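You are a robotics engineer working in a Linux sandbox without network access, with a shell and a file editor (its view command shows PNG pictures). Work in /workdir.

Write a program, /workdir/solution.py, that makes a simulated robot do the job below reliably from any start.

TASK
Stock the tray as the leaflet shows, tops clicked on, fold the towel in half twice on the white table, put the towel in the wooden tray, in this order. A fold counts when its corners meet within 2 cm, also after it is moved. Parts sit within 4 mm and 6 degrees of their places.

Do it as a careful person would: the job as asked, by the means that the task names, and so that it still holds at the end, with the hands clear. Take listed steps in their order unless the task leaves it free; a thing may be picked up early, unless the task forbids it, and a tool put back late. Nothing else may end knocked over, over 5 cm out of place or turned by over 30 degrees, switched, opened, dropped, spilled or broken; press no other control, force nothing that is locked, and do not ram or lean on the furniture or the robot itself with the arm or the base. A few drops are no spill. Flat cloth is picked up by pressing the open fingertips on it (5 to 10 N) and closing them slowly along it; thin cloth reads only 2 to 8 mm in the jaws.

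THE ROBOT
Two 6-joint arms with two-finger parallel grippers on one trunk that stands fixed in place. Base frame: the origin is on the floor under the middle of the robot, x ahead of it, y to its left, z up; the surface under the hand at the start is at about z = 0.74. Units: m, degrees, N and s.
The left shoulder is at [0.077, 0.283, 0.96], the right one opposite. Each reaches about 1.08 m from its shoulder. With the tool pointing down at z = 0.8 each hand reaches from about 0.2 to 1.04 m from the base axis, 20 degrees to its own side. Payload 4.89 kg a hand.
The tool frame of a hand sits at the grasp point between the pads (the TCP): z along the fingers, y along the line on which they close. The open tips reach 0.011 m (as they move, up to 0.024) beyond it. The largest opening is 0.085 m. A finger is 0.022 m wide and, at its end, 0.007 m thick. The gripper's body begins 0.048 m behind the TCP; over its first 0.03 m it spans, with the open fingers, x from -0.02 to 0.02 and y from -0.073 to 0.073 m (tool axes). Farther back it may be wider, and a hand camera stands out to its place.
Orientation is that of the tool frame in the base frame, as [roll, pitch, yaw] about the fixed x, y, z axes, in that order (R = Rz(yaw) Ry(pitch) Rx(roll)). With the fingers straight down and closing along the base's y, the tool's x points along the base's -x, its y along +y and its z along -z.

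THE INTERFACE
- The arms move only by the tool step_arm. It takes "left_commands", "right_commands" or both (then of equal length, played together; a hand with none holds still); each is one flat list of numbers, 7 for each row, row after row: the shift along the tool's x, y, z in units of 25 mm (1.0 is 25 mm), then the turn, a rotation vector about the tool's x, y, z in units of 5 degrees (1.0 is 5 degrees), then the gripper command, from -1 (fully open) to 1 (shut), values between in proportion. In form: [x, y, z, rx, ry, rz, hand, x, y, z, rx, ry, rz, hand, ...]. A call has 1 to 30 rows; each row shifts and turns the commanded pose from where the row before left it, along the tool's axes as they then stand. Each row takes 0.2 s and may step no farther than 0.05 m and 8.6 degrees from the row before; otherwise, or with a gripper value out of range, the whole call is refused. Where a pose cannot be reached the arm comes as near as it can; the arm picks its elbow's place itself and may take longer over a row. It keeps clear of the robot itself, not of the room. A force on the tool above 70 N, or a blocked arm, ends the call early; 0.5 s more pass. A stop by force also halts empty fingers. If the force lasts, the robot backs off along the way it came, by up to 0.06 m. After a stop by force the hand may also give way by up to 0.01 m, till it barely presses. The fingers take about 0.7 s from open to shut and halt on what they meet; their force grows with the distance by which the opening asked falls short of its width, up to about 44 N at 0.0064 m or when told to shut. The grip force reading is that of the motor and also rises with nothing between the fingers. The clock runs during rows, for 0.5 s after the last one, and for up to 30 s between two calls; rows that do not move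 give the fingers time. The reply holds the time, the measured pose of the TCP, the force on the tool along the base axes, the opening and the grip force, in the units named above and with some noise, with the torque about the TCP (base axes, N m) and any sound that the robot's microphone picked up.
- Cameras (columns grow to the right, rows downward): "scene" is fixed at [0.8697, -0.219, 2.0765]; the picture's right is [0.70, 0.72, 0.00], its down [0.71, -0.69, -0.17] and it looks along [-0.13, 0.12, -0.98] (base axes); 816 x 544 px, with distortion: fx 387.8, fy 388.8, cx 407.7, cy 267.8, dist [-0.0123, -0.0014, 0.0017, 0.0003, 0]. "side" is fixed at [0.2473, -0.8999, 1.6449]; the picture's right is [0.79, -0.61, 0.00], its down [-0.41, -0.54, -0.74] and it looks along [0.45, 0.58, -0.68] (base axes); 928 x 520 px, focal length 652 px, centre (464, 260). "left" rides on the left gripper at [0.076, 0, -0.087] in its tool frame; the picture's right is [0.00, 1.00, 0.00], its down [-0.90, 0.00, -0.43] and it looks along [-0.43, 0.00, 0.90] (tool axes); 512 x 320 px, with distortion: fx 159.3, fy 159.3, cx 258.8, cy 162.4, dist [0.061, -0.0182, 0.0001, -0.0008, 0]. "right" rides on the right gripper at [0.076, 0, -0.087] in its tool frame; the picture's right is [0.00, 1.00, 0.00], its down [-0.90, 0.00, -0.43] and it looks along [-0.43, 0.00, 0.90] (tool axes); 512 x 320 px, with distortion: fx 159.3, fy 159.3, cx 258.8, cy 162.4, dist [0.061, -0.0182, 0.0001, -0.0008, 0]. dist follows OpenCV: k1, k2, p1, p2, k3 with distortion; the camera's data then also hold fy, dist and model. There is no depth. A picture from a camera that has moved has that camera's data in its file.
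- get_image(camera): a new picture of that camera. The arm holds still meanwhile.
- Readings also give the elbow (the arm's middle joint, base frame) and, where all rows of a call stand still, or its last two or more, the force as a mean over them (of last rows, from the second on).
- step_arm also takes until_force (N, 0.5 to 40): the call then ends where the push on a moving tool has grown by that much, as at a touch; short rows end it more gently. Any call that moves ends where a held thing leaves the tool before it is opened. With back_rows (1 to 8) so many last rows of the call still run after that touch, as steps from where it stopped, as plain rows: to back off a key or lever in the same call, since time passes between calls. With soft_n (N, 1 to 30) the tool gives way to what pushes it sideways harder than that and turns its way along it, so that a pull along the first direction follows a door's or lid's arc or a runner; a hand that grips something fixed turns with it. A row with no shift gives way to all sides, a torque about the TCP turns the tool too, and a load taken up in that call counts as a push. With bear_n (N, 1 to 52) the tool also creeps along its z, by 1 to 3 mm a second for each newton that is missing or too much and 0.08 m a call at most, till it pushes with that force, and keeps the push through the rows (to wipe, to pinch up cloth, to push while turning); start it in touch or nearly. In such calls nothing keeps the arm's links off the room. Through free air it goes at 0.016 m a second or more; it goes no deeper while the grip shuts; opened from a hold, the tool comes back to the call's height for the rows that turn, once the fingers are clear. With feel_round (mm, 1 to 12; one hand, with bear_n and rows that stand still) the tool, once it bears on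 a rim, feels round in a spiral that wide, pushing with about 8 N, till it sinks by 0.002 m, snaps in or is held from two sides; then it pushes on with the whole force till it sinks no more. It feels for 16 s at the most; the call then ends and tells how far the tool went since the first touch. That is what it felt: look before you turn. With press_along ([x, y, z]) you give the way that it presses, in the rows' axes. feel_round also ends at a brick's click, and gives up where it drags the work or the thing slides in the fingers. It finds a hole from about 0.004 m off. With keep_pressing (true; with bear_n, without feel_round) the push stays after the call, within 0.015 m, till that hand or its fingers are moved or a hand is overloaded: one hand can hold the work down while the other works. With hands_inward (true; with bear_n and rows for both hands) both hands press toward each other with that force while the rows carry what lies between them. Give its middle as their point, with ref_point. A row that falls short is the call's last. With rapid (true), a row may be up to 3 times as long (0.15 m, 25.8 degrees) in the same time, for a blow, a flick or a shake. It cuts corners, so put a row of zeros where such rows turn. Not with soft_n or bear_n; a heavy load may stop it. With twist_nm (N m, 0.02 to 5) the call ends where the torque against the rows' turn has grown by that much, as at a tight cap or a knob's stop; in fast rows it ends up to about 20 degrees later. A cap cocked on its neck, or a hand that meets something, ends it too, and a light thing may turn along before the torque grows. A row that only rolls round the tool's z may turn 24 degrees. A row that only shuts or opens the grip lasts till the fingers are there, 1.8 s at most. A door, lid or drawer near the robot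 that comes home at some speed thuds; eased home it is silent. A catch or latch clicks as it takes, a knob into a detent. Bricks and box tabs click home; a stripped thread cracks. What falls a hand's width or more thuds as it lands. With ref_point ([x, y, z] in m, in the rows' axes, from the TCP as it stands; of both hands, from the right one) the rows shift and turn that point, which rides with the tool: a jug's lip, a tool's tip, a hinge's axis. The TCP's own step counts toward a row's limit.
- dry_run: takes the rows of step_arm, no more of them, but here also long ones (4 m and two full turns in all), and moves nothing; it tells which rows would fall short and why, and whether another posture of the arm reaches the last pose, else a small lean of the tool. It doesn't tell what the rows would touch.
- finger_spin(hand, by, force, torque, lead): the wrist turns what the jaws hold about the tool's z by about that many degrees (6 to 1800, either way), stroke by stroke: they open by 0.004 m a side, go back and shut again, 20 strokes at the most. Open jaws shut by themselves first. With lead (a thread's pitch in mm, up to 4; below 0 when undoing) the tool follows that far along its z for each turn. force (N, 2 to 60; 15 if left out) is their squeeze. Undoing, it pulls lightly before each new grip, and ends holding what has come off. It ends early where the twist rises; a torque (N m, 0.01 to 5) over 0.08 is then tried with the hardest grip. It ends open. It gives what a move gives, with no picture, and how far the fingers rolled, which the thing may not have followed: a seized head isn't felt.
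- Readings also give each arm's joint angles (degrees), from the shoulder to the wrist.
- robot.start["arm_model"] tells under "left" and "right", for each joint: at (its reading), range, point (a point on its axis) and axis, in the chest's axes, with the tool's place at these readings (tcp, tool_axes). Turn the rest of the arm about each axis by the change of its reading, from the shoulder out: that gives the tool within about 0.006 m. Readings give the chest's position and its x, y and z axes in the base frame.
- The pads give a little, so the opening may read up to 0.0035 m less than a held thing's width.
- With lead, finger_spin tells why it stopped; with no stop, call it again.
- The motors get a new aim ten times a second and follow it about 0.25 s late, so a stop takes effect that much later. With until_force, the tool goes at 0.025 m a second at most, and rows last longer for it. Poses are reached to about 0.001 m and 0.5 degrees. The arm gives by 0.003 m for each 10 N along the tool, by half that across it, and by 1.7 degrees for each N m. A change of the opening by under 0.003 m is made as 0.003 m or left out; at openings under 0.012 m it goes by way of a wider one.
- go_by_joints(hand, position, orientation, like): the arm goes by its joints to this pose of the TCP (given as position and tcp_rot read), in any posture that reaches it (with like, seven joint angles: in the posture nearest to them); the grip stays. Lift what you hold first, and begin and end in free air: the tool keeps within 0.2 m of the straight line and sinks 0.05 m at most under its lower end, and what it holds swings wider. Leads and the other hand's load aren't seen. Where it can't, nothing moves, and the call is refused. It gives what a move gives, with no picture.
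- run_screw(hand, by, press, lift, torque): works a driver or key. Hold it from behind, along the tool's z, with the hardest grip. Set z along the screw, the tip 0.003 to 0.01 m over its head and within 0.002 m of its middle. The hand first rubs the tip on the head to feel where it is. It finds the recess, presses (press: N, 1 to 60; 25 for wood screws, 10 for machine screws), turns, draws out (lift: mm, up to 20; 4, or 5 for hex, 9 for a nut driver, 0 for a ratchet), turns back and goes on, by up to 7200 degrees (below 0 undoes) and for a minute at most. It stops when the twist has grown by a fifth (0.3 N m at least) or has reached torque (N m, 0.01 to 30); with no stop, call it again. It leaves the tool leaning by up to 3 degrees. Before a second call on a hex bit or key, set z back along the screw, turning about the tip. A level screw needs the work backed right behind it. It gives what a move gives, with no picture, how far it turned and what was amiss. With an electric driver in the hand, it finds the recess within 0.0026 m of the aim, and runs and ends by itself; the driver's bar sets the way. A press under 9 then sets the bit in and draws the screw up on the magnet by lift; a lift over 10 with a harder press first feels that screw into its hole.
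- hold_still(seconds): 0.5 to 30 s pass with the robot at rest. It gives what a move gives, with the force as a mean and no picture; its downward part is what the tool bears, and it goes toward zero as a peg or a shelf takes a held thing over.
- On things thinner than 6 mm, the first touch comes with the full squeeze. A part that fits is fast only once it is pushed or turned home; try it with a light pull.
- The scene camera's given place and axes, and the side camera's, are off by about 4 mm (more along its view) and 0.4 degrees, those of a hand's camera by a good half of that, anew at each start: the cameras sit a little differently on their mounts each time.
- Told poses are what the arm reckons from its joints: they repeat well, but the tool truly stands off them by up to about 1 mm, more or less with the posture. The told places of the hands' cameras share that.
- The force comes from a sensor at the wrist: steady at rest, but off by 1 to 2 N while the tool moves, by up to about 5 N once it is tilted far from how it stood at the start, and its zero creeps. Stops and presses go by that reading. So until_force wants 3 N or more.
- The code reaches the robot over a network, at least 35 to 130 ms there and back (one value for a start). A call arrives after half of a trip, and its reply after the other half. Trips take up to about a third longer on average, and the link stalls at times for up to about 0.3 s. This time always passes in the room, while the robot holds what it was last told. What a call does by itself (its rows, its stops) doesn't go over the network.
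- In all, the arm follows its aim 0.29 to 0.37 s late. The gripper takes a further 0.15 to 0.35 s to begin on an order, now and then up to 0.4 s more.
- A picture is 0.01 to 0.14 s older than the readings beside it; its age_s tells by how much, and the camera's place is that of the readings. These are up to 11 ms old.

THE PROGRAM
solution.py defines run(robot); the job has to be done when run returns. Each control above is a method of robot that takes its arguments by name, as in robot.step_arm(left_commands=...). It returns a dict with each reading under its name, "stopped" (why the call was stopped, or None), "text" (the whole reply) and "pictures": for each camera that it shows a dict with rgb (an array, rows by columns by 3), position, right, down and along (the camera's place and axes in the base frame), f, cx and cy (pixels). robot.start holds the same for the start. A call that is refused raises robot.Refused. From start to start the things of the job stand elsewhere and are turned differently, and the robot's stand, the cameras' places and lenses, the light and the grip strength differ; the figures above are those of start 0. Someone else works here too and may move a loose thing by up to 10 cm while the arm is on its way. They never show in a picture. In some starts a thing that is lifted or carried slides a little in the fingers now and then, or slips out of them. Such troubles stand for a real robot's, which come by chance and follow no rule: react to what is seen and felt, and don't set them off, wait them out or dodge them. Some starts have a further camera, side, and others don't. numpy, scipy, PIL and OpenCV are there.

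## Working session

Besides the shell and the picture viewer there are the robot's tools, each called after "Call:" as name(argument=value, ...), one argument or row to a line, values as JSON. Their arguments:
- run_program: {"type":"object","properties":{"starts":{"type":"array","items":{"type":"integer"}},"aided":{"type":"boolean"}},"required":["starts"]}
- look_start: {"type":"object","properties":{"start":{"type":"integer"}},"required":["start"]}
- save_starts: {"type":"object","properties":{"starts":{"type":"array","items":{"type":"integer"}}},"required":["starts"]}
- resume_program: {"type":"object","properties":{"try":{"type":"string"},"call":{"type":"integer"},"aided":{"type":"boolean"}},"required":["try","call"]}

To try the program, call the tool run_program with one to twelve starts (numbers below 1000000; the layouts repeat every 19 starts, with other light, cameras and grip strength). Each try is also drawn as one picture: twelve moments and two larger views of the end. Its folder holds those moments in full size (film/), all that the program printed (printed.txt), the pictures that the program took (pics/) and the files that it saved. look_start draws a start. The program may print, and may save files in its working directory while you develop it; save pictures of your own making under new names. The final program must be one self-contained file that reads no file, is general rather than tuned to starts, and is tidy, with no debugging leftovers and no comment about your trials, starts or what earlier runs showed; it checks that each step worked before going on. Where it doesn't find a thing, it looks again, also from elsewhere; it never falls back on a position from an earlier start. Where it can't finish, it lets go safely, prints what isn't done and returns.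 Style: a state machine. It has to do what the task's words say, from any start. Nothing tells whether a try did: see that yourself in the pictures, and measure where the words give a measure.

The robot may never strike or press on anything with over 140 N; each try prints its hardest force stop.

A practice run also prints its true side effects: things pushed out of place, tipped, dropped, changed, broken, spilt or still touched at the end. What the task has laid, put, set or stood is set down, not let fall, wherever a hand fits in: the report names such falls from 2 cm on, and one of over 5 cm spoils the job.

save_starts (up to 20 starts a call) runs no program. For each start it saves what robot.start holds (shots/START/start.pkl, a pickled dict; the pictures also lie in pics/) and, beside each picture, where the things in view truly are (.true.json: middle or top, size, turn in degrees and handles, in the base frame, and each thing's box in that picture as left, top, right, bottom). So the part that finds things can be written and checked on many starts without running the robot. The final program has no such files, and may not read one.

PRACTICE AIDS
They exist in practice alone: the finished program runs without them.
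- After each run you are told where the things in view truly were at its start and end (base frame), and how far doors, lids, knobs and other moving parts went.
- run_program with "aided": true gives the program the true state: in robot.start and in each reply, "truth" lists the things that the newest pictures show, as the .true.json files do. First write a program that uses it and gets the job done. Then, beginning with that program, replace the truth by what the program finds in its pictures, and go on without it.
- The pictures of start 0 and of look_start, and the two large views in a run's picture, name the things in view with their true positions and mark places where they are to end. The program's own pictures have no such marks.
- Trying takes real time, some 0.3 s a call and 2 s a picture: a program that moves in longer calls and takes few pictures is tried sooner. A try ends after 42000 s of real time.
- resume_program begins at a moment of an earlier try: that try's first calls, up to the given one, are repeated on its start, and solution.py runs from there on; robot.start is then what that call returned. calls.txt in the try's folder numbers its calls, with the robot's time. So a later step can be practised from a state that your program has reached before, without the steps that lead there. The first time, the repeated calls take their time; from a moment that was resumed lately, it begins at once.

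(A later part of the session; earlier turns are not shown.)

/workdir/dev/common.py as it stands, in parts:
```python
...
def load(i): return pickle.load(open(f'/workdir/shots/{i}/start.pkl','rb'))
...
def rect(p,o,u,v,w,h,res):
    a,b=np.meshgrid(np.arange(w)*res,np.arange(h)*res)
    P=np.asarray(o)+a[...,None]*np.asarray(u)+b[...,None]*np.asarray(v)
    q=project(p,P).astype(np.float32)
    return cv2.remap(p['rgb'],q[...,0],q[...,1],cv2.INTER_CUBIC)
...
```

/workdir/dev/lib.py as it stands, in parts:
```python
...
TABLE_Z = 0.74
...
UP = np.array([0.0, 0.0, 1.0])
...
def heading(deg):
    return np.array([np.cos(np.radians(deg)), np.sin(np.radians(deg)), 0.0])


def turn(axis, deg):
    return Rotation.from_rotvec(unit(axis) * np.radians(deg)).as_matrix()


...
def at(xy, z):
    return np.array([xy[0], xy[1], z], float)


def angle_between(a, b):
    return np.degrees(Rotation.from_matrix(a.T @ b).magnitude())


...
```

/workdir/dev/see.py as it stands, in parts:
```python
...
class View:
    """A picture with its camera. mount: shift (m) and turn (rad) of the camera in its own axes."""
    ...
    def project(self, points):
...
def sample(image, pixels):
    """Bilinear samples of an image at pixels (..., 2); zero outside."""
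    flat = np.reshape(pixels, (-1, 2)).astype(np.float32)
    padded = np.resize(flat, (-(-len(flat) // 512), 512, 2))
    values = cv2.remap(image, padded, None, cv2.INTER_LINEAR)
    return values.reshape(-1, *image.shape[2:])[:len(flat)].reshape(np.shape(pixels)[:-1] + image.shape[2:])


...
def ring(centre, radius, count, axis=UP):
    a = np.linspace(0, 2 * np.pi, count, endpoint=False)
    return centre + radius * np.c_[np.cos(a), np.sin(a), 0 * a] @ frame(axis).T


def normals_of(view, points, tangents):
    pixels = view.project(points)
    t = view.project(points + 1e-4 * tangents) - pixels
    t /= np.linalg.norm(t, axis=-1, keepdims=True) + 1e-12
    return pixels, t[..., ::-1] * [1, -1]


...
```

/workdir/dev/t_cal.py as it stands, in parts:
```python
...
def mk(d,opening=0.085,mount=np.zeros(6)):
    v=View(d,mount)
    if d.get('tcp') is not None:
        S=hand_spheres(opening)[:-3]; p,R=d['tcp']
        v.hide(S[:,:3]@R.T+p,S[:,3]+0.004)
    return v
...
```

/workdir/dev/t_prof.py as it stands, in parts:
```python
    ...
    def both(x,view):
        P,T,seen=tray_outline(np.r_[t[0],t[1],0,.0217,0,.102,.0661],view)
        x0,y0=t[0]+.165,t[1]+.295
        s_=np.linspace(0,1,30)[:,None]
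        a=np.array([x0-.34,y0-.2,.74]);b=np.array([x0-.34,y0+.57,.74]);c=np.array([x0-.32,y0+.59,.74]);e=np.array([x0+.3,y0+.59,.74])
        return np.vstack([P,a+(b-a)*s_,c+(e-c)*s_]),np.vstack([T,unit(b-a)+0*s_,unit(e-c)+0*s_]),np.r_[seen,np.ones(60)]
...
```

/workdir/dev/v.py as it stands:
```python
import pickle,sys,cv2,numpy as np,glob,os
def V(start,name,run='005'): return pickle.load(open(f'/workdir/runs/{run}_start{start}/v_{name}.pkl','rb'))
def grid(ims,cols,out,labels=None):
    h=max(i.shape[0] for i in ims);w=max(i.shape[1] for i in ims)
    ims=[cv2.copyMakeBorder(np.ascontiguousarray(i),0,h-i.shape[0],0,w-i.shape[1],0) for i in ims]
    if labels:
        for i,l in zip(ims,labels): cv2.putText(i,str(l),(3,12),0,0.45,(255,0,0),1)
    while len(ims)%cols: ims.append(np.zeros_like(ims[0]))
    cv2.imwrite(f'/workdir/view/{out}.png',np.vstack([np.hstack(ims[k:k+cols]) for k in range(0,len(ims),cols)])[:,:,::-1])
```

View /workdir/view/a.png

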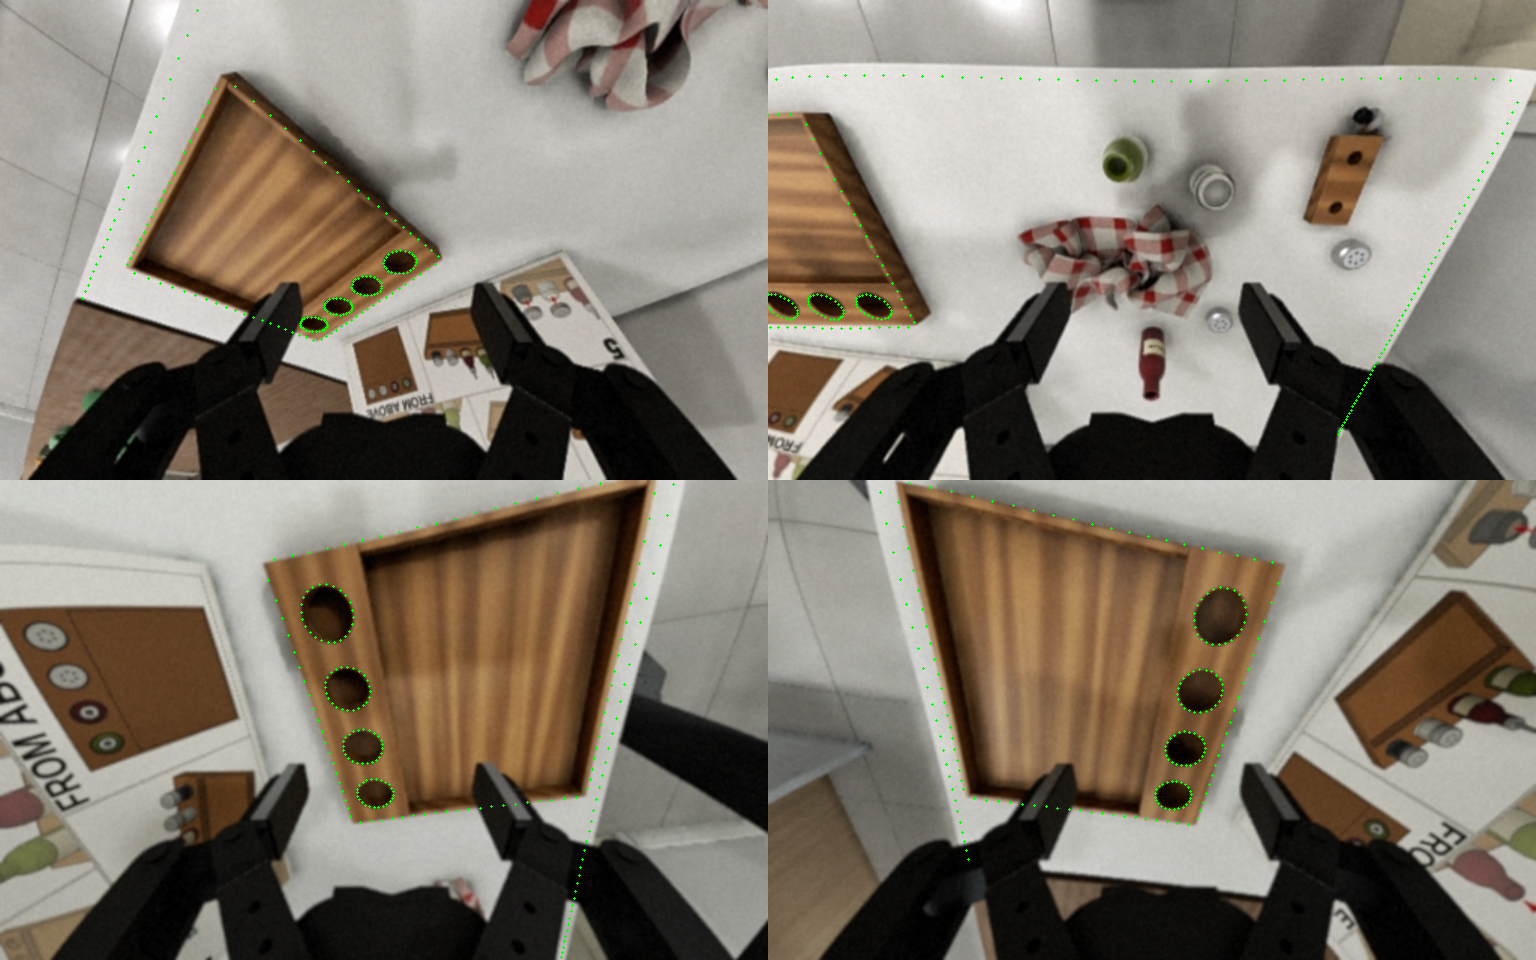

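```bash
cd /workdir/dev
sed -i 's/x0-.34,y0-.2,/x0-.35,y0-.2,/; s/x0-.34,y0+.57/x0-.35,y0+.57/; s/x0-.32,y0+.59/x0-.32,y0+.60/; s/x0+.3,y0+.59/x0+.3,y0+.60/' t_prof.py; python t_prof.py | grep L
cat > t_holes.py <<'E'
from t_cal import *
from parts import *
M,ML=pickle.load(open('mounts.pkl','rb'))
ims=[]
for s,n in ((1,'shaker_6'),(7,'shaker_6'),(18,'shaker_7'),(18,'salt_2'),(1,'salt_2'),(18,'pepper_3')):
    d=V(s,'near_'+n); v=View(d,ML[s])
    T=[t for t in d['truth'] if t['name'].startswith(n[:4])]
    t=min(T,key=lambda t:np.linalg.norm(np.array(t['centre'][:2])-d['tcp'][0][:2]))
    c=at(t['centre'],t['foot_top_z'][1])
    a,b=np.meshgrid(np.arange(480)/8000-0.03,np.arange(480)/8000-0.03)
    im=sample(v.rgb,v.project(c+a[...,None]*[0,1,0]+b[...,None]*[1,0,0])).astype(np.uint8).copy()
    for r in (8.5,14,16.5,21): cv2.circle(im,(240,240),int(r*8),(255,0,0),1)
    ims.append(im)
for s,n in ((11,'pourer_5'),(12,'pourer_4'),(18,'pourer_4')):
    d=V(s,'near_'+n); v=View(d,ML[s])
    T=[t for t in d['truth'] if t['name']=='pourer']
    t=min(T,key=lambda t:np.linalg.norm(np.array(t['centre'][:2])-d['tcp'][0][:2]))
    c=at(t['centre'],0.7505); print(t)
    im=sample(v.rgb,v.project(c+a[...,None]*[0,1,0]+b[...,None]*[1,0,0])).astype(np.uint8).copy()
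    for r in (5,10,15,20,25): cv2.circle(im,(240,240),int(r*8),(255,0,0),1)
    ims.append(im)
grid(ims,3,'a')
E
python t_holes.py
```

```text
     L [ 3.15  5.56 -0.01] [ 0.23 -0.08 -0.08] 0.949
     L [-1.14  1.82 -3.87] [-0.16  0.04  0.24] 0.873
     L [2.28 0.53 0.69] [ 0.17  0.01 -0.07] 0.942
     L [ 2.12 -2.54 -6.2 ] [-0.13 -0.32 -0.23] 0.952
     L [ 2.67  1.6  -1.46] [ 0.27 -0.31  0.02] 0.934
     L [ 1.65  1.79 -1.68] [ 0.07 -0.2   0.09] 0.942
     L [ 1.92  1.18 -3.9 ] [ 0.2  -0.06 -0.09] 0.935
     L [ 2.94  0.36 -1.96] [ 0.21 -0.04  0.03] 0.743
     L [ 0.38  1.34 -1.48] [ 0.1  -0.32 -0.13] 0.736
     L [ 2.52 -0.37 -0.21] [0.19 0.25 0.23] 0.957
{'name': 'pourer', 'centre': [0.882, 0.254, 0.75], 'size': [0.023, 0.023, 0.052], 'yaw': 8.0, 'tilt': 94, 'foot_top_z': [0.735, 0.765]}
{'name': 'pourer', 'centre': [0.467, 0.309, 0.75], 'size': [0.023, 0.023, 0.052], 'yaw': -150.0, 'tilt': 94, 'foot_top_z': [0.735, 0.765]}
{'name': 'pourer', 'centre': [0.588, 0.314, 0.75], 'size': [0.023, 0.023, 0.052], 'yaw': 127.0, 'tilt': 94, 'foot_top_z': [0.735, 0.765]}
```

View /workdir/view/a.png

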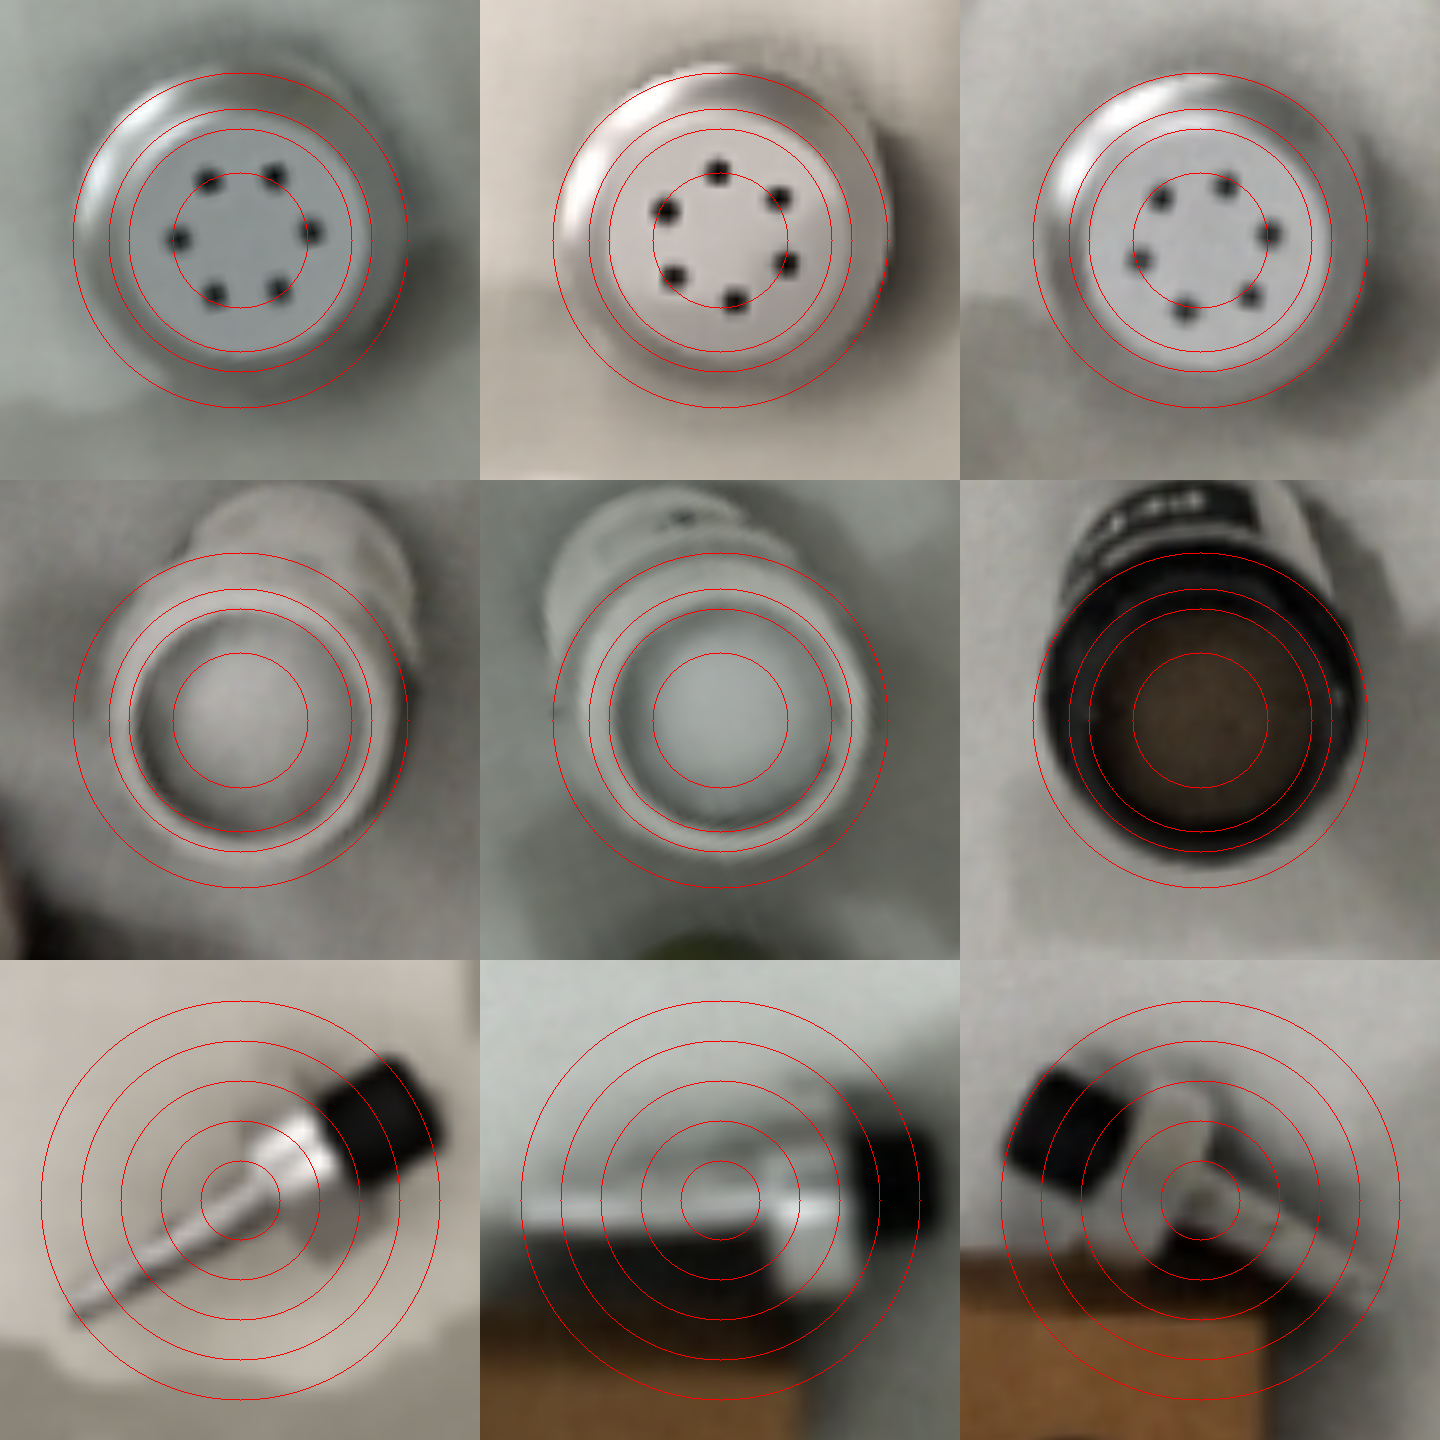

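```bash
cd /workdir/dev; cat > parts.py <<'E'
from see import *


class Shape:
    """A turned part, in mm. profile: rows of height, radius and whether the part is dark from there on.
    marks: circles on it, as x, y, height, radius and 1 if they are darker inside, -1 if lighter."""

    def __init__(self, profile, marks=()):
        profile = np.array(profile, float)
        self.z, self.r, self.dark = profile[:, 0] / 1000, profile[:, 1] / 1000, profile[:, 2]
        self.height, self.radius = self.z[-1], self.r.max()
        rims = [(0, 0, z, r, dark, False) for z, r, dark in profile] + [(*m, True) for m in marks]
        rows = []
        for x, y, z, r, sign, mark in rims:
            out = ring(np.zeros(3), 1.0, int(4 + r) * (1 + mark))
            rows.append(np.c_[(out * r + [x, y, z]) / 1000, np.cross(UP, out), out * sign, np.full(len(out), mark)])
        self.circles = np.vstack(rows)

    def flanks(self, eye):
        rows = []
        for z0, z1, r0, r1, dark in zip(self.z, self.z[1:], self.r, self.r[1:], self.dark):
            if z1 - z0 > 0.003:
                count = int((z1 - z0) / 0.004) + 1
                z = z0 + (z1 - z0) * (np.arange(count) + 0.5) / count
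                slope = (r1 - r0) / (z1 - z0)
                r = r0 + slope * (z - z0)
                cosine = (r - slope * (z - eye[2])) / (np.hypot(*eye[:2]) + 1e-9)
                for side in (-1, 1):
                    a = np.arctan2(eye[1], eye[0]) + side * np.arccos(np.clip(cosine, -1, 1))
                    out = np.c_[np.cos(a), np.sin(a), 0 * a]
                    row = np.c_[out * r[:, None] + UP * z[:, None], out * slope + UP, out * dark, 0 * a]
                    rows.append(row[np.abs(cosine) < 1])
        return rows

    def outline(self, foot, axes, view):
        """The edges that this view shows: points, tangents and the side on which it is lighter (or zeros)."""
        eye = (view.position - foot) @ axes
        rows = np.vstack([self.circles] + self.flanks(eye))
        sight = eye - rows[:, :3]
        steps = np.arange(-0.081, 0.082, 0.002)
        way = rows[:, None, :3] + (sight / np.linalg.norm(sight, axis=1, keepdims=True))[:, None] * steps[:, None]
        inside = np.hypot(way[..., 0], way[..., 1]) < np.interp(way[..., 2], self.z, self.r, 0, 0) - 0.0003
        rows = rows[~(inside & ((steps > 0) | (rows[:, 9:] == 0))).any(axis=1)]
        return foot + rows[:, :3] @ axes.T, rows[:, 3:6] @ axes.T, rows[:, 6:9] @ axes.T


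CRUET = Shape([(0, 20, 1), (62, 20, 1), (73, 18, 1), (85, 10.5, 1), (102, 10.5, 1)], [(0, 0, 102, 7.2, 1)])
SALT = Shape([(0, 20, 0), (51, 20, 0), (51.1, 16.8, 0), (60, 16.8, 0)], [(0, 0, 60, 13.6, 1), (0, 0, 60, 17, -1)])
PEPPER = Shape([(0, 20, 1), (51, 20, 1), (51.1, 16.8, 1), (60, 16.8, 1)])
TOP = Shape([(0, 21, 0), (12, 21, 0), (17, 15.5, 0)], [(*8.2 * heading(a)[:2], 17, 1.5, 1) for a in range(0, 360, 60)])
POURER = Shape([(0, 6.8, 1), (12, 7, 1), (12.1, 11.5, 0), (21, 11, 0), (21.1, 4, 0), (52, 2.2, 0)], [(0, 0, 12, 7, 1)])


def edge_field(rgb, floor=5.0):
    """The slope of the brightness, its length squashed to below 1."""
    smooth = cv2.GaussianBlur(rgb @ np.float32([0.3, 0.4, 0.3]), (0, 0), 0.6)
    g = np.dstack([cv2.Sobel(smooth, cv2.CV_32F, *d, scale=1 / 8) for d in ((1, 0), (0, 1))])
    return g / (np.linalg.norm(g, axis=2, keepdims=True) + floor)


def agreement(view, field, outline, shifts):
    """How well the outline, moved by each shift, runs along the picture's edges (up to 1)."""
    points, tangents, lighter = outline
    pixels, n = normals_of(view, points, tangents)
    sign = np.sign(((view.project(points + 1e-4 * lighter) - pixels) * n).sum(1)) * lighter.any(axis=1)
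    pixels = view.project(points + shifts[:, None])
    free, g = sample(view.free, pixels), sample(field, pixels)
    across, along = g[..., 0] * n[:, 0] + g[..., 1] * n[:, 1], g[..., 0] * n[:, 1] - g[..., 1] * n[:, 0]
    score = np.where(sign, sign * across, 0.7 * (np.abs(across) - np.abs(along)))
    return (score * free).sum(1) / np.maximum(free.sum(1), 0.7 * len(points))


def square(reach, step):
    a = np.arange(-reach, reach + step / 2, step)
    return np.stack(np.meshgrid(a, a, [0.0]), -1).reshape(-1, 3)


def best_pose(views, shape, poses, shifts):
    """The best of these poses (foot, axes), each tried at all shifts: score, foot, axes."""
    scores = np.array([np.mean([agreement(v, v.field, shape.outline(*pose, v), shifts) for v in views], 0) for pose in poses])
    i, k = np.unravel_index(scores.argmax(), scores.shape)
    return scores[i, k], poses[i][0] + shifts[k], poses[i][1]


def lying(plug, yaw):
    """The pose of a pourer on the table whose plug is at this place and whose spout points at yaw."""
    axes = turn(UP, yaw) @ turn([0, 1, 0], 94)
    return at(plug, TABLE_Z + 0.012) - 0.006 * axes[:, 2], axes


def settle(views, shape, foot, axes, spread):
    """Refines a pose on the table: its place, and its turn about the upright by up to spread degrees."""
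    for reach, share in ((0.002, 1), (0.0008, 0.35)):
        pivot = foot + 0.008 * axes[:, 2]
        turns = [turn(UP, a) for a in np.unique(np.linspace(-1, 1, 5) * spread * share)]
        score, foot, axes = best_pose(views, shape, [(pivot + T @ (foot - pivot), T @ axes) for T in turns], square(reach, reach / 4))
    return score, foot, axes
E
cat > t_near.py <<'E'
from t_cal import *
from parts import *
M,ML=pickle.load(open('mounts.pkl','rb'))
SH={'oil':CRUET,'vinegar':CRUET,'salt':SALT,'pepper':PEPPER,'shaker':TOP,'pourer':POURER}
ims=[];lab=[]
for s in (1,2,3,4,7,9,11,12,15,18):
  out=[]
  for f in sorted(glob.glob(f'../runs/005_start{s}/v_near*')):
    nm=f.split('_')[-2]
    d=pickle.load(open(f,'rb')); v=mk(d,mount=ML[s]); v.field=edge_field(v.rgb)
    T=[t for t in d['truth'] if t['name'].startswith(nm) and 'holder' not in t['name']]
    t=min(T,key=lambda t:np.linalg.norm(np.array(t['centre'][:2])-d['tcp'][0][:2]))
    c=at(t['centre'],0.74); sh=SH[nm]
    t0=time.time()
    if nm=='pourer': poses=[lying(c,a) for a in range(0,360,10)]; G=square(0.024,0.0015); sp=8
    elif nm=='shaker': poses=[(c,turn(UP,a)) for a in range(0,60,10)]; G=square(0.015,0.001); sp=6
    else: poses=[(c,np.eye(3))]; G=square(0.015,0.001); sp=0
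    sc,foot,axes=best_pose([v],sh,poses,G)
    second=best_pose([v],sh,[(p+[0.04,0.03,0],R) for p,R in poses],G)[0] if nm!='pourer' else best_pose([v],sh,[(p,R) for p,R in poses if angle_between(R,axes)>25],G)[0]
    sc,foot,axes=settle([v],sh,foot,axes,sp)
    x=foot+axes[:,2]*sh.height/2
    out.append(f"{nm[:3]} {(x-c)[0]*1000:.1f},{(x-c)[1]*1000:.1f} {sc:.2f}/{second:.2f}")
    if nm=='pourer':
        u=v.project(x); S=32
        im=cv2.resize(cv2.getRectSubPix(d['rgb'],(2*S,2*S),tuple(map(float,u))),(256,256),interpolation=cv2.INTER_CUBIC)
        P=sh.outline(foot,axes,v)[0]
        for w in (v.project(P)-u)*4+127.5: cv2.circle(im,tuple(np.round(w).astype(int)),1,(255,0,255),-1)
        ims.append(im);lab.append(f'{s} {sc:.2f} {second:.2f}')
  print(s,'|'.join(out))
grid(ims,6,'a',lab)
E
time python t_near.py
```

```text
1 oil 2.8,1.5 0.59/0.19|pep 1.5,1.3 0.77/0.19|pou -0.5,1.3 0.35/0.25|sal -0.5,0.8 0.45/0.07|sha -0.5,0.5 0.63/0.04|sha 0.2,0.5 0.66/0.04|vin 3.0,0.0 0.60/0.12
2 oil 3.4,1.0 0.52/0.17|pep 2.0,0.5 0.76/0.24|pou -1.5,4.1 0.29/0.26|pou 0.5,0.4 0.34/0.28|sal 0.0,0.0 0.51/0.07|sha 0.0,1.3 0.58/0.04|sha 0.2,0.3 0.64/0.04|vin 3.0,0.3 0.58/0.16
3 oil 2.0,0.2 0.61/0.09|pep 1.7,1.0 0.62/0.18|pou -0.0,0.1 0.42/0.30|pou 0.6,1.2 0.33/0.24|sal 0.5,1.0 0.53/0.05|sha 0.0,0.2 0.65/0.03|sha 0.7,0.8 0.64/0.05|vin 2.7,-0.5 0.58/0.06
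4 oil 2.2,-0.5 0.54/0.17|pep 2.0,-0.3 0.70/0.26|pou -0.6,0.3 0.34/0.24|sal 0.7,-0.5 0.47/0.06|sha 0.3,-0.3 0.66/0.05|sha 0.7,0.0 0.61/0.06|vin 3.0,1.0 0.46/0.21
7 oil 4.5,2.0 0.56/0.11|pep 2.4,0.3 0.62/0.20|pou -0.1,0.8 0.43/0.35|pou 2.6,2.2 0.31/0.24|sal -1.7,0.7 0.28/0.14|sha -0.3,0.7 0.69/0.03|sha 0.5,1.0 0.66/0.06
9 oil 2.5,-0.5 0.59/0.12|pep 2.5,-0.2 0.54/0.19|pou 6.8,-1.4 0.26/0.27|pou 1.5,0.0 0.34/0.27|sal 0.3,0.5 0.45/0.12|sha 1.0,0.2 0.64/0.07|sha 0.3,0.5 0.60/0.08|vin 3.5,0.5 0.61/0.15
11 oil 1.5,-2.0 0.47/0.31|pep 0.5,-1.5 0.64/0.22|pou -3.1,3.5 0.30/0.25|pou 0.8,1.6 0.49/0.30|sal -0.5,0.3 0.36/0.06|sha -0.3,1.0 0.59/0.04|sha -0.3,0.8 0.61/0.04|vin 1.7,-0.5 0.58/0.22
12 oil 1.0,-1.2 0.63/0.13|pep 2.0,0.8 0.73/0.08|pou -0.5,1.5 0.38/0.31|pou 22.4,-8.0 0.24/0.27|sal -0.5,1.5 0.37/0.04|sha -0.7,1.3 0.60/0.07|sha -0.8,1.7 0.61/0.05|vin 3.0,-0.3 0.60/0.26
15 oil -2.7,-3.7 0.44/0.13|pep 2.0,-1.2 0.73/0.20|pou 23.9,1.6 0.30/0.28|pou 0.4,-0.5 0.42/0.32|sal -0.7,0.0 0.33/0.04|sha -0.2,0.5 0.57/0.06|sha 0.7,0.5 0.57/0.05|vin 5.6,1.2 0.55/0.12
18 oil 3.4,-1.2 0.58/0.15|pep 1.8,-1.0 0.62/0.21|pou 0.3,0.8 0.43/0.30|pou -0.6,1.1 0.33/0.25|sal 0.8,1.0 0.50/0.07|sha 0.5,0.5 0.66/0.06|sha 1.0,0.7 0.66/0.09|vin 3.8,-1.2 0.48/0.08
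real	0m7.936s
user	0m7.419s
sys	0m0.678s
```

View /workdir/view/a.png

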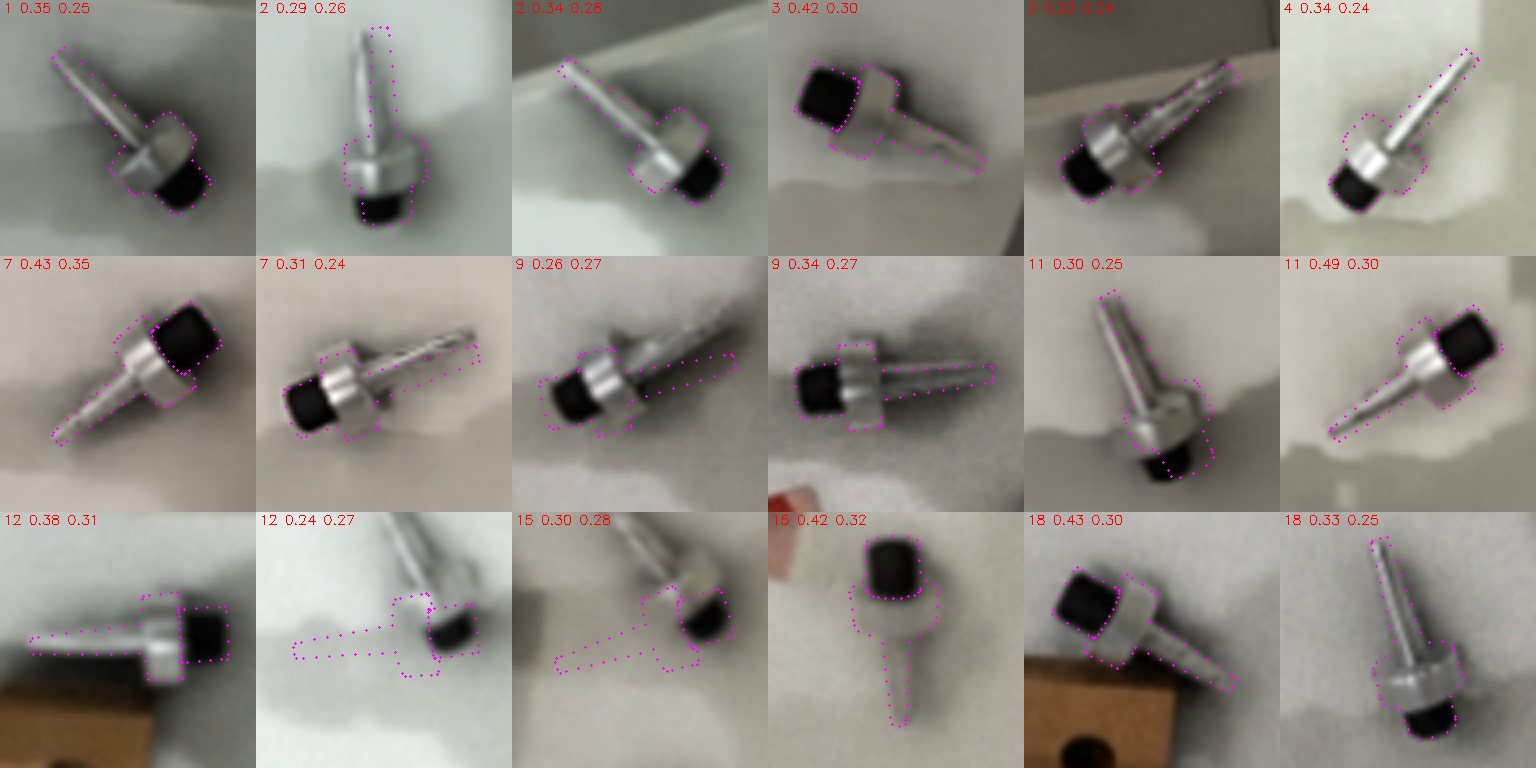

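```bash
cd /workdir/dev; cat > parts.py <<'E'
from see import *

DARK, PLAIN, SHINY, UNUSED = range(4)


class Shape:
    """A turned part, in mm. profile: rows of height, radius and the look from there on.
    marks: circles on it, as x, y, height, radius and 1 if they are darker inside, -1 if lighter."""

    def __init__(self, profile, marks=()):
        self.z, self.r = np.array(profile, float).T[:2] / 1000
        self.looks = [row[2] for row in profile]
        self.height, self.radius = self.z[-1], self.r.max()
        rims = [(0, 0, z, r, look == DARK, False) for z, r, look in profile if look != UNUSED]
        rows = []
        for x, y, z, r, sign, mark in rims + [(*m, True) for m in marks]:
            out = ring(np.zeros(3), 1.0, int(4 + r) * (1 + mark))
            rows.append(np.c_[(out * r + [x, y, z]) / 1000, np.cross(UP, out), out * sign, np.full(len(out), mark)])
        self.circles = np.vstack(rows)

    def flanks(self, eye):
        """The silhouette lines seen from eye, and the streaks of light between them on metal."""
        rows = []
        for z0, z1, r0, r1, look in zip(self.z, self.z[1:], self.r, self.r[1:], self.looks):
            if z1 - z0 < 0.003 or look == UNUSED:
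                continue
            count = int((z1 - z0) / 0.004) + 1
            z = z0 + (z1 - z0) * (np.arange(count) + 0.5) / count
            slope = (r1 - r0) / (z1 - z0)
            r = r0 + slope * (z - z0)
            cosine = (r - slope * (z - eye[2])) / (np.hypot(*eye[:2]) + 1e-9)
            for share in (-1, -0.45, -0.15, 0.15, 0.45, 1) if look == SHINY else (-1, 1):
                a = np.arctan2(eye[1], eye[0]) + share * np.arccos(np.clip(cosine, -1, 1))
                out = np.c_[np.cos(a), np.sin(a), 0 * a]
                row = np.c_[out * r[:, None] + UP * z[:, None], out * slope + UP, out * (look == DARK), 0 * a + (abs(share) < 1)]
                rows.append(row[np.abs(cosine) < 1])
        return rows

    def outline(self, foot, axes, view):
        """The edges that this view shows: points, tangents and the side on which it is lighter (or zeros)."""
        eye = (view.position - foot) @ axes
        rows = np.vstack([self.circles] + self.flanks(eye))
        sight = eye - rows[:, :3]
        steps = np.arange(-0.081, 0.082, 0.002)
        way = rows[:, None, :3] + (sight / np.linalg.norm(sight, axis=1, keepdims=True))[:, None] * steps[:, None]
        inside = np.hypot(way[..., 0], way[..., 1]) < np.interp(way[..., 2], self.z, self.r, 0, 0) - 0.0003
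        rows = rows[~(inside & ((steps > 0) | (rows[:, 9:] == 0))).any(axis=1)]
        return foot + rows[:, :3] @ axes.T, rows[:, 3:6] @ axes.T, rows[:, 6:9] @ axes.T


CRUET = Shape([(0, 20, UNUSED), (54, 20, DARK), (63, 19.7, DARK), (73, 18, DARK), (85, 10.5, DARK), (102, 10.5, DARK)],
              [(0, 0, 102, 7.2, 1)])
SALT = Shape([(0, 20, PLAIN), (51, 20, PLAIN), (51.1, 16.8, PLAIN), (60, 16.8, PLAIN)], [(0, 0, 60, 13.6, 1), (0, 0, 60, 17, -1)])
PEPPER = Shape([(0, 20, UNUSED), (25, 20, DARK), (51, 20, DARK), (51.1, 16.8, DARK), (60, 16.8, DARK)])
TOP = Shape([(0, 21, PLAIN), (12, 21, PLAIN), (17, 15.5, PLAIN)], [(*8.2 * heading(a)[:2], 17, 1.5, 1) for a in range(0, 360, 60)])
POURER = Shape([(0, 6.8, DARK), (12, 7, DARK), (12.1, 11.5, SHINY), (21, 11, PLAIN), (21.1, 4, SHINY), (52, 2.2, PLAIN)],
               [(0, 0, 12, 7, 1)])


def edge_field(rgb):
    smooth = cv2.GaussianBlur(rgb @ np.float32([0.3, 0.4, 0.3]), (0, 0), 0.6)
    return np.dstack([cv2.Sobel(smooth, cv2.CV_32F, *d, scale=1 / 8) for d in ((1, 0), (0, 1))])


def agreement(view, field, outline, shifts):
    """How well the outline, moved by each shift, runs along the picture's edges (up to 1)."""
    points, tangents, lighter = outline
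    pixels, n = normals_of(view, points, tangents)
    sign = np.sign(((view.project(points + 1e-4 * lighter) - pixels) * n).sum(1)) * lighter.any(axis=1)
    pixels = view.project(points + shifts[:, None])
    free, g = sample(view.free, pixels), sample(field, pixels)
    across, along = g[..., 0] * n[:, 0] + g[..., 1] * n[:, 1], g[..., 0] * n[:, 1] - g[..., 1] * n[:, 0]
    power = across ** 2 + along ** 2
    score = np.where(sign, sign * across / (np.sqrt(power) + 6), 0.6 * (across ** 2 - along ** 2) / (power + 6))
    return (score * free).sum(1) / np.maximum(free.sum(1), 0.7 * len(points))


def square(reach, step):
    a = np.arange(-reach, reach + step / 2, step)
    return np.stack(np.meshgrid(a, a, [0.0]), -1).reshape(-1, 3)


def best_pose(views, shape, poses, shifts):
    """The best of these poses (foot, axes), each tried at all shifts: score, foot, axes."""
    scores = np.array([np.mean([agreement(v, v.field, shape.outline(*pose, v), shifts) for v in views], 0) for pose in poses])
    i, k = np.unravel_index(scores.argmax(), scores.shape)
    return scores[i, k], poses[i][0] + shifts[k], poses[i][1]


def lying(plug, yaw):
    """The pose of a pourer on the table whose plug is at this place and whose spout points at yaw."""
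    axes = turn(UP, yaw) @ turn([0, 1, 0], 94)
    return at(plug, TABLE_Z + 0.012) - 0.006 * axes[:, 2], axes


def settle(views, shape, foot, axes, spread):
    """Refines a pose on the table: its place, and its turn about the upright by up to spread degrees."""
    for reach, share in ((0.002, 1), (0.0008, 0.35)):
        pivot = foot + 0.008 * axes[:, 2]
        turns = [turn(UP, a) for a in np.unique(np.linspace(-1, 1, 5) * spread * share)]
        score, foot, axes = best_pose(views, shape, [(pivot + T @ (foot - pivot), T @ axes) for T in turns], square(reach, reach / 4))
    return score, foot, axes
E
time python t_near.py
```

```text
1 oil -0.2,0.2 0.67/0.16|pep 0.5,1.0 0.81/0.20|pou -0.6,1.2 0.37/0.23|sal -0.5,0.8 0.52/0.08|sha -0.5,0.5 0.66/0.05|sha 0.2,0.3 0.70/0.04|vin -0.3,0.2 0.65/0.18
2 oil 0.0,0.8 0.62/0.19|pep 1.2,0.8 0.78/0.19|pou -1.9,3.5 0.33/0.24|pou -0.1,0.8 0.37/0.27|sal 0.0,0.0 0.55/0.07|sha 0.2,1.3 0.61/0.04|sha 0.2,0.3 0.68/0.04|vin -0.5,0.0 0.66/0.19
3 oil 0.0,1.2 0.71/0.20|pep 0.3,0.8 0.76/0.35|pou 0.3,0.6 0.33/0.22|pou 2.4,0.9 0.33/0.25|sal 0.5,1.0 0.59/0.07|sha 0.2,0.2 0.70/0.03|sha 0.7,0.7 0.68/0.04|vin -0.5,0.8 0.66/0.16
4 oil 0.9,-0.3 0.70/0.10|pep 0.9,0.2 0.79/0.26|pou -0.6,0.5 0.38/0.27|sal 0.5,-0.7 0.54/0.06|sha 0.2,-0.5 0.71/0.05|sha 0.5,-0.2 0.65/0.06|vin -0.5,0.0 0.62/0.18
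7 oil -0.2,1.0 0.70/0.14|pep 1.0,1.0 0.78/0.20|pou -0.2,0.4 0.42/0.28|pou 1.2,1.3 0.33/0.22|sal -2.0,0.7 0.31/0.15|sha -0.2,0.7 0.74/0.03|sha 0.5,1.0 0.71/0.06
9 oil 0.2,-0.2 0.68/0.22|pep 1.0,0.7 0.59/0.21|pou 1.8,-1.4 0.35/0.26|pou 0.5,0.4 0.34/0.29|sal 0.2,0.5 0.50/0.12|sha 1.0,0.2 0.67/0.07|sha 0.5,0.7 0.64/0.08|vin 0.0,-0.5 0.67/0.15
11 oil -1.5,0.3 0.55/0.39|pep 1.7,-0.5 0.73/0.32|pou 1.2,-1.5 0.32/0.26|pou 1.0,1.8 0.47/0.26|sal -0.5,0.3 0.40/0.08|sha -0.2,1.0 0.63/0.04|sha -0.3,0.8 0.65/0.04|vin -1.3,0.8 0.63/0.32
12 oil -1.0,1.0 0.68/0.31|pep 0.8,1.2 0.77/0.29|pou 1.4,1.1 0.40/0.31|pou -5.2,11.5 0.30/0.24|sal -0.5,1.3 0.41/0.06|sha -0.5,1.3 0.64/0.07|sha -0.8,1.7 0.66/0.06|vin -0.7,1.2 0.66/0.31
15 oil -0.3,-0.2 0.63/0.16|pep 0.7,-0.3 0.78/0.18|pou -12.0,-0.6 0.27/0.25|pou 0.1,-0.9 0.37/0.24|sal -0.7,-0.2 0.39/0.05|sha -0.2,0.5 0.60/0.06|sha 0.7,0.5 0.61/0.05|vin 0.0,0.2 0.65/0.21
18 oil 1.0,0.5 0.66/0.29|pep 2.4,0.5 0.73/0.26|pou 1.7,1.4 0.37/0.34|pou 0.1,1.6 0.34/0.27|sal 0.8,1.0 0.55/0.07|sha 0.5,0.5 0.71/0.06|sha 1.0,0.7 0.72/0.08|vin 0.3,0.3 0.67/0.16
real	0m13.004s
user	0m11.489s
sys	0m2.493s
```

View /workdir/view/a.png

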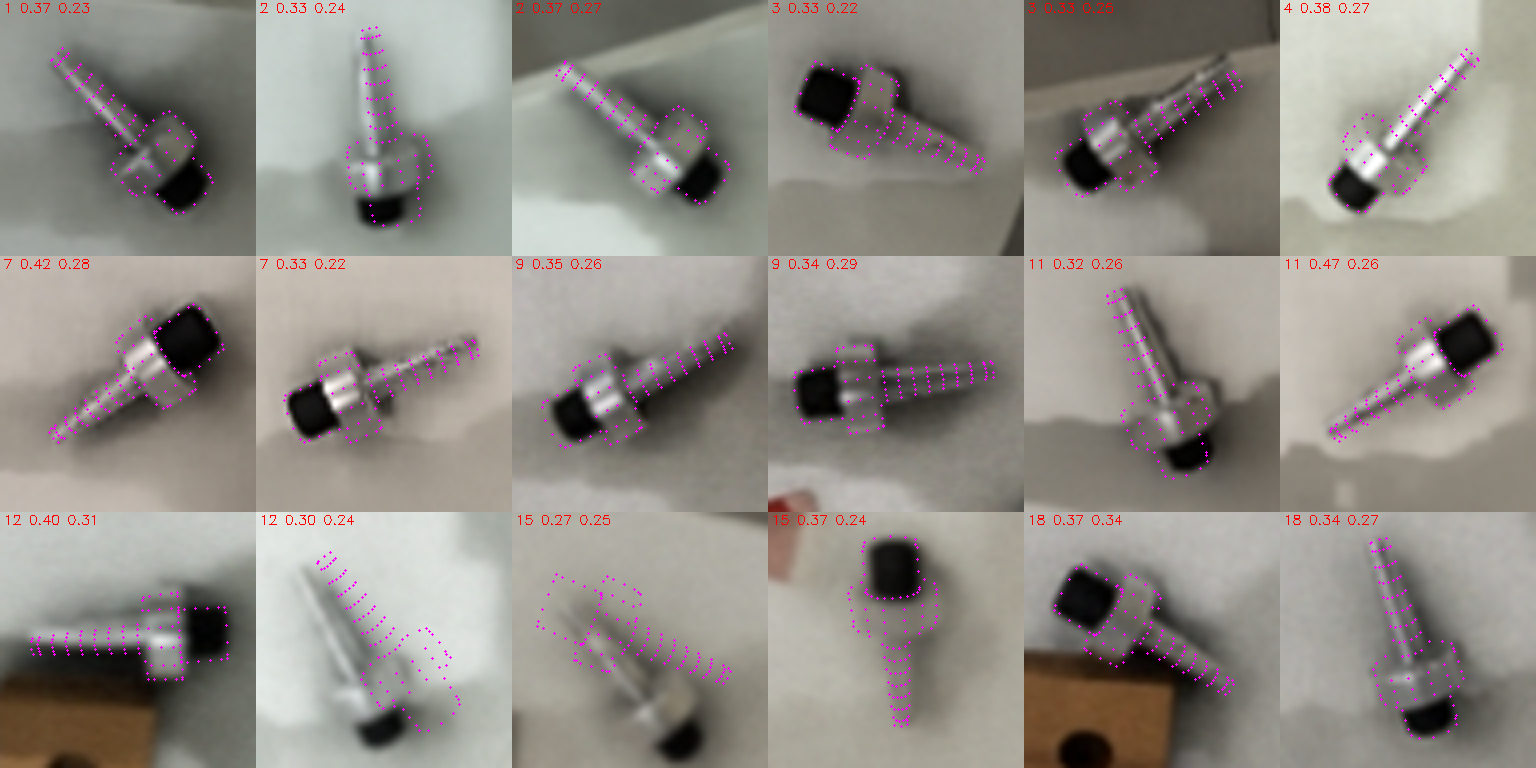

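```bash
cd /workdir/dev; python - <<'E'
s=open('parts.py').read()
s=s.replace("""    return (score * free).sum(1) / np.maximum(free.sum(1), 0.7 * len(points))""","""    weight = np.where(sign, 2 / max(np.count_nonzero(sign), 12), 1 / max(np.sum(sign == 0), 30))
    return (score * free) @ weight / np.maximum(free @ weight, 0.7 * weight.sum())""")
open('parts.py','w').write(s)
E
python t_near.py | tr '|' '\n' | grep -E "pou|sal" | tr '\n' '|'
python -c "
from v import *
from common import *
ims=[]
for s in (1,2,3,4,7,9,11,12,15,18):
    d=V(s,'scene')
    ims.append(rect(d,[0.3,-0.85,0.74],[0,1,0],[1,0,0],380,260,0.0042))
grid(ims,4,'a')
"
```

```text
pou -0.6,1.2 0.56/0.42|sal -0.5,0.7 0.54/0.08|pou -0.7,-0.3 0.55/0.44|pou -0.2,1.4 0.56/0.46|sal 0.0,0.0 0.58/0.08|pou 0.3,0.4 0.55/0.51|pou 0.7,1.3 0.58/0.41|sal 0.5,1.0 0.61/0.05|pou -0.5,-0.4 0.65/0.42|sal 0.5,-0.5 0.56/0.06|pou -0.1,0.6 0.60/0.48|pou 0.4,0.6 0.59/0.45|sal -2.0,0.7 0.31/0.16|pou 1.3,-0.6 0.56/0.42|pou -19.9,-17.9 0.47/0.47|sal 0.2,0.5 0.52/0.13|pou -2.1,3.4 0.52/0.43|pou 0.8,1.4 0.64/0.53|sal -0.5,0.3 0.41/0.07|pou 1.0,2.4 0.49/0.47|pou -1.7,4.7 0.52/0.42|sal -0.5,1.3 0.42/0.04|pou -10.3,13.0 0.47/0.41|pou 0.7,-0.8 0.56/0.51|sal -0.7,-0.2 0.38/0.04|pou 0.4,1.4 0.58/0.51|pou 0.1,1.6 0.54/0.42|sal 0.8,1.0 0.58/0.08|
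```

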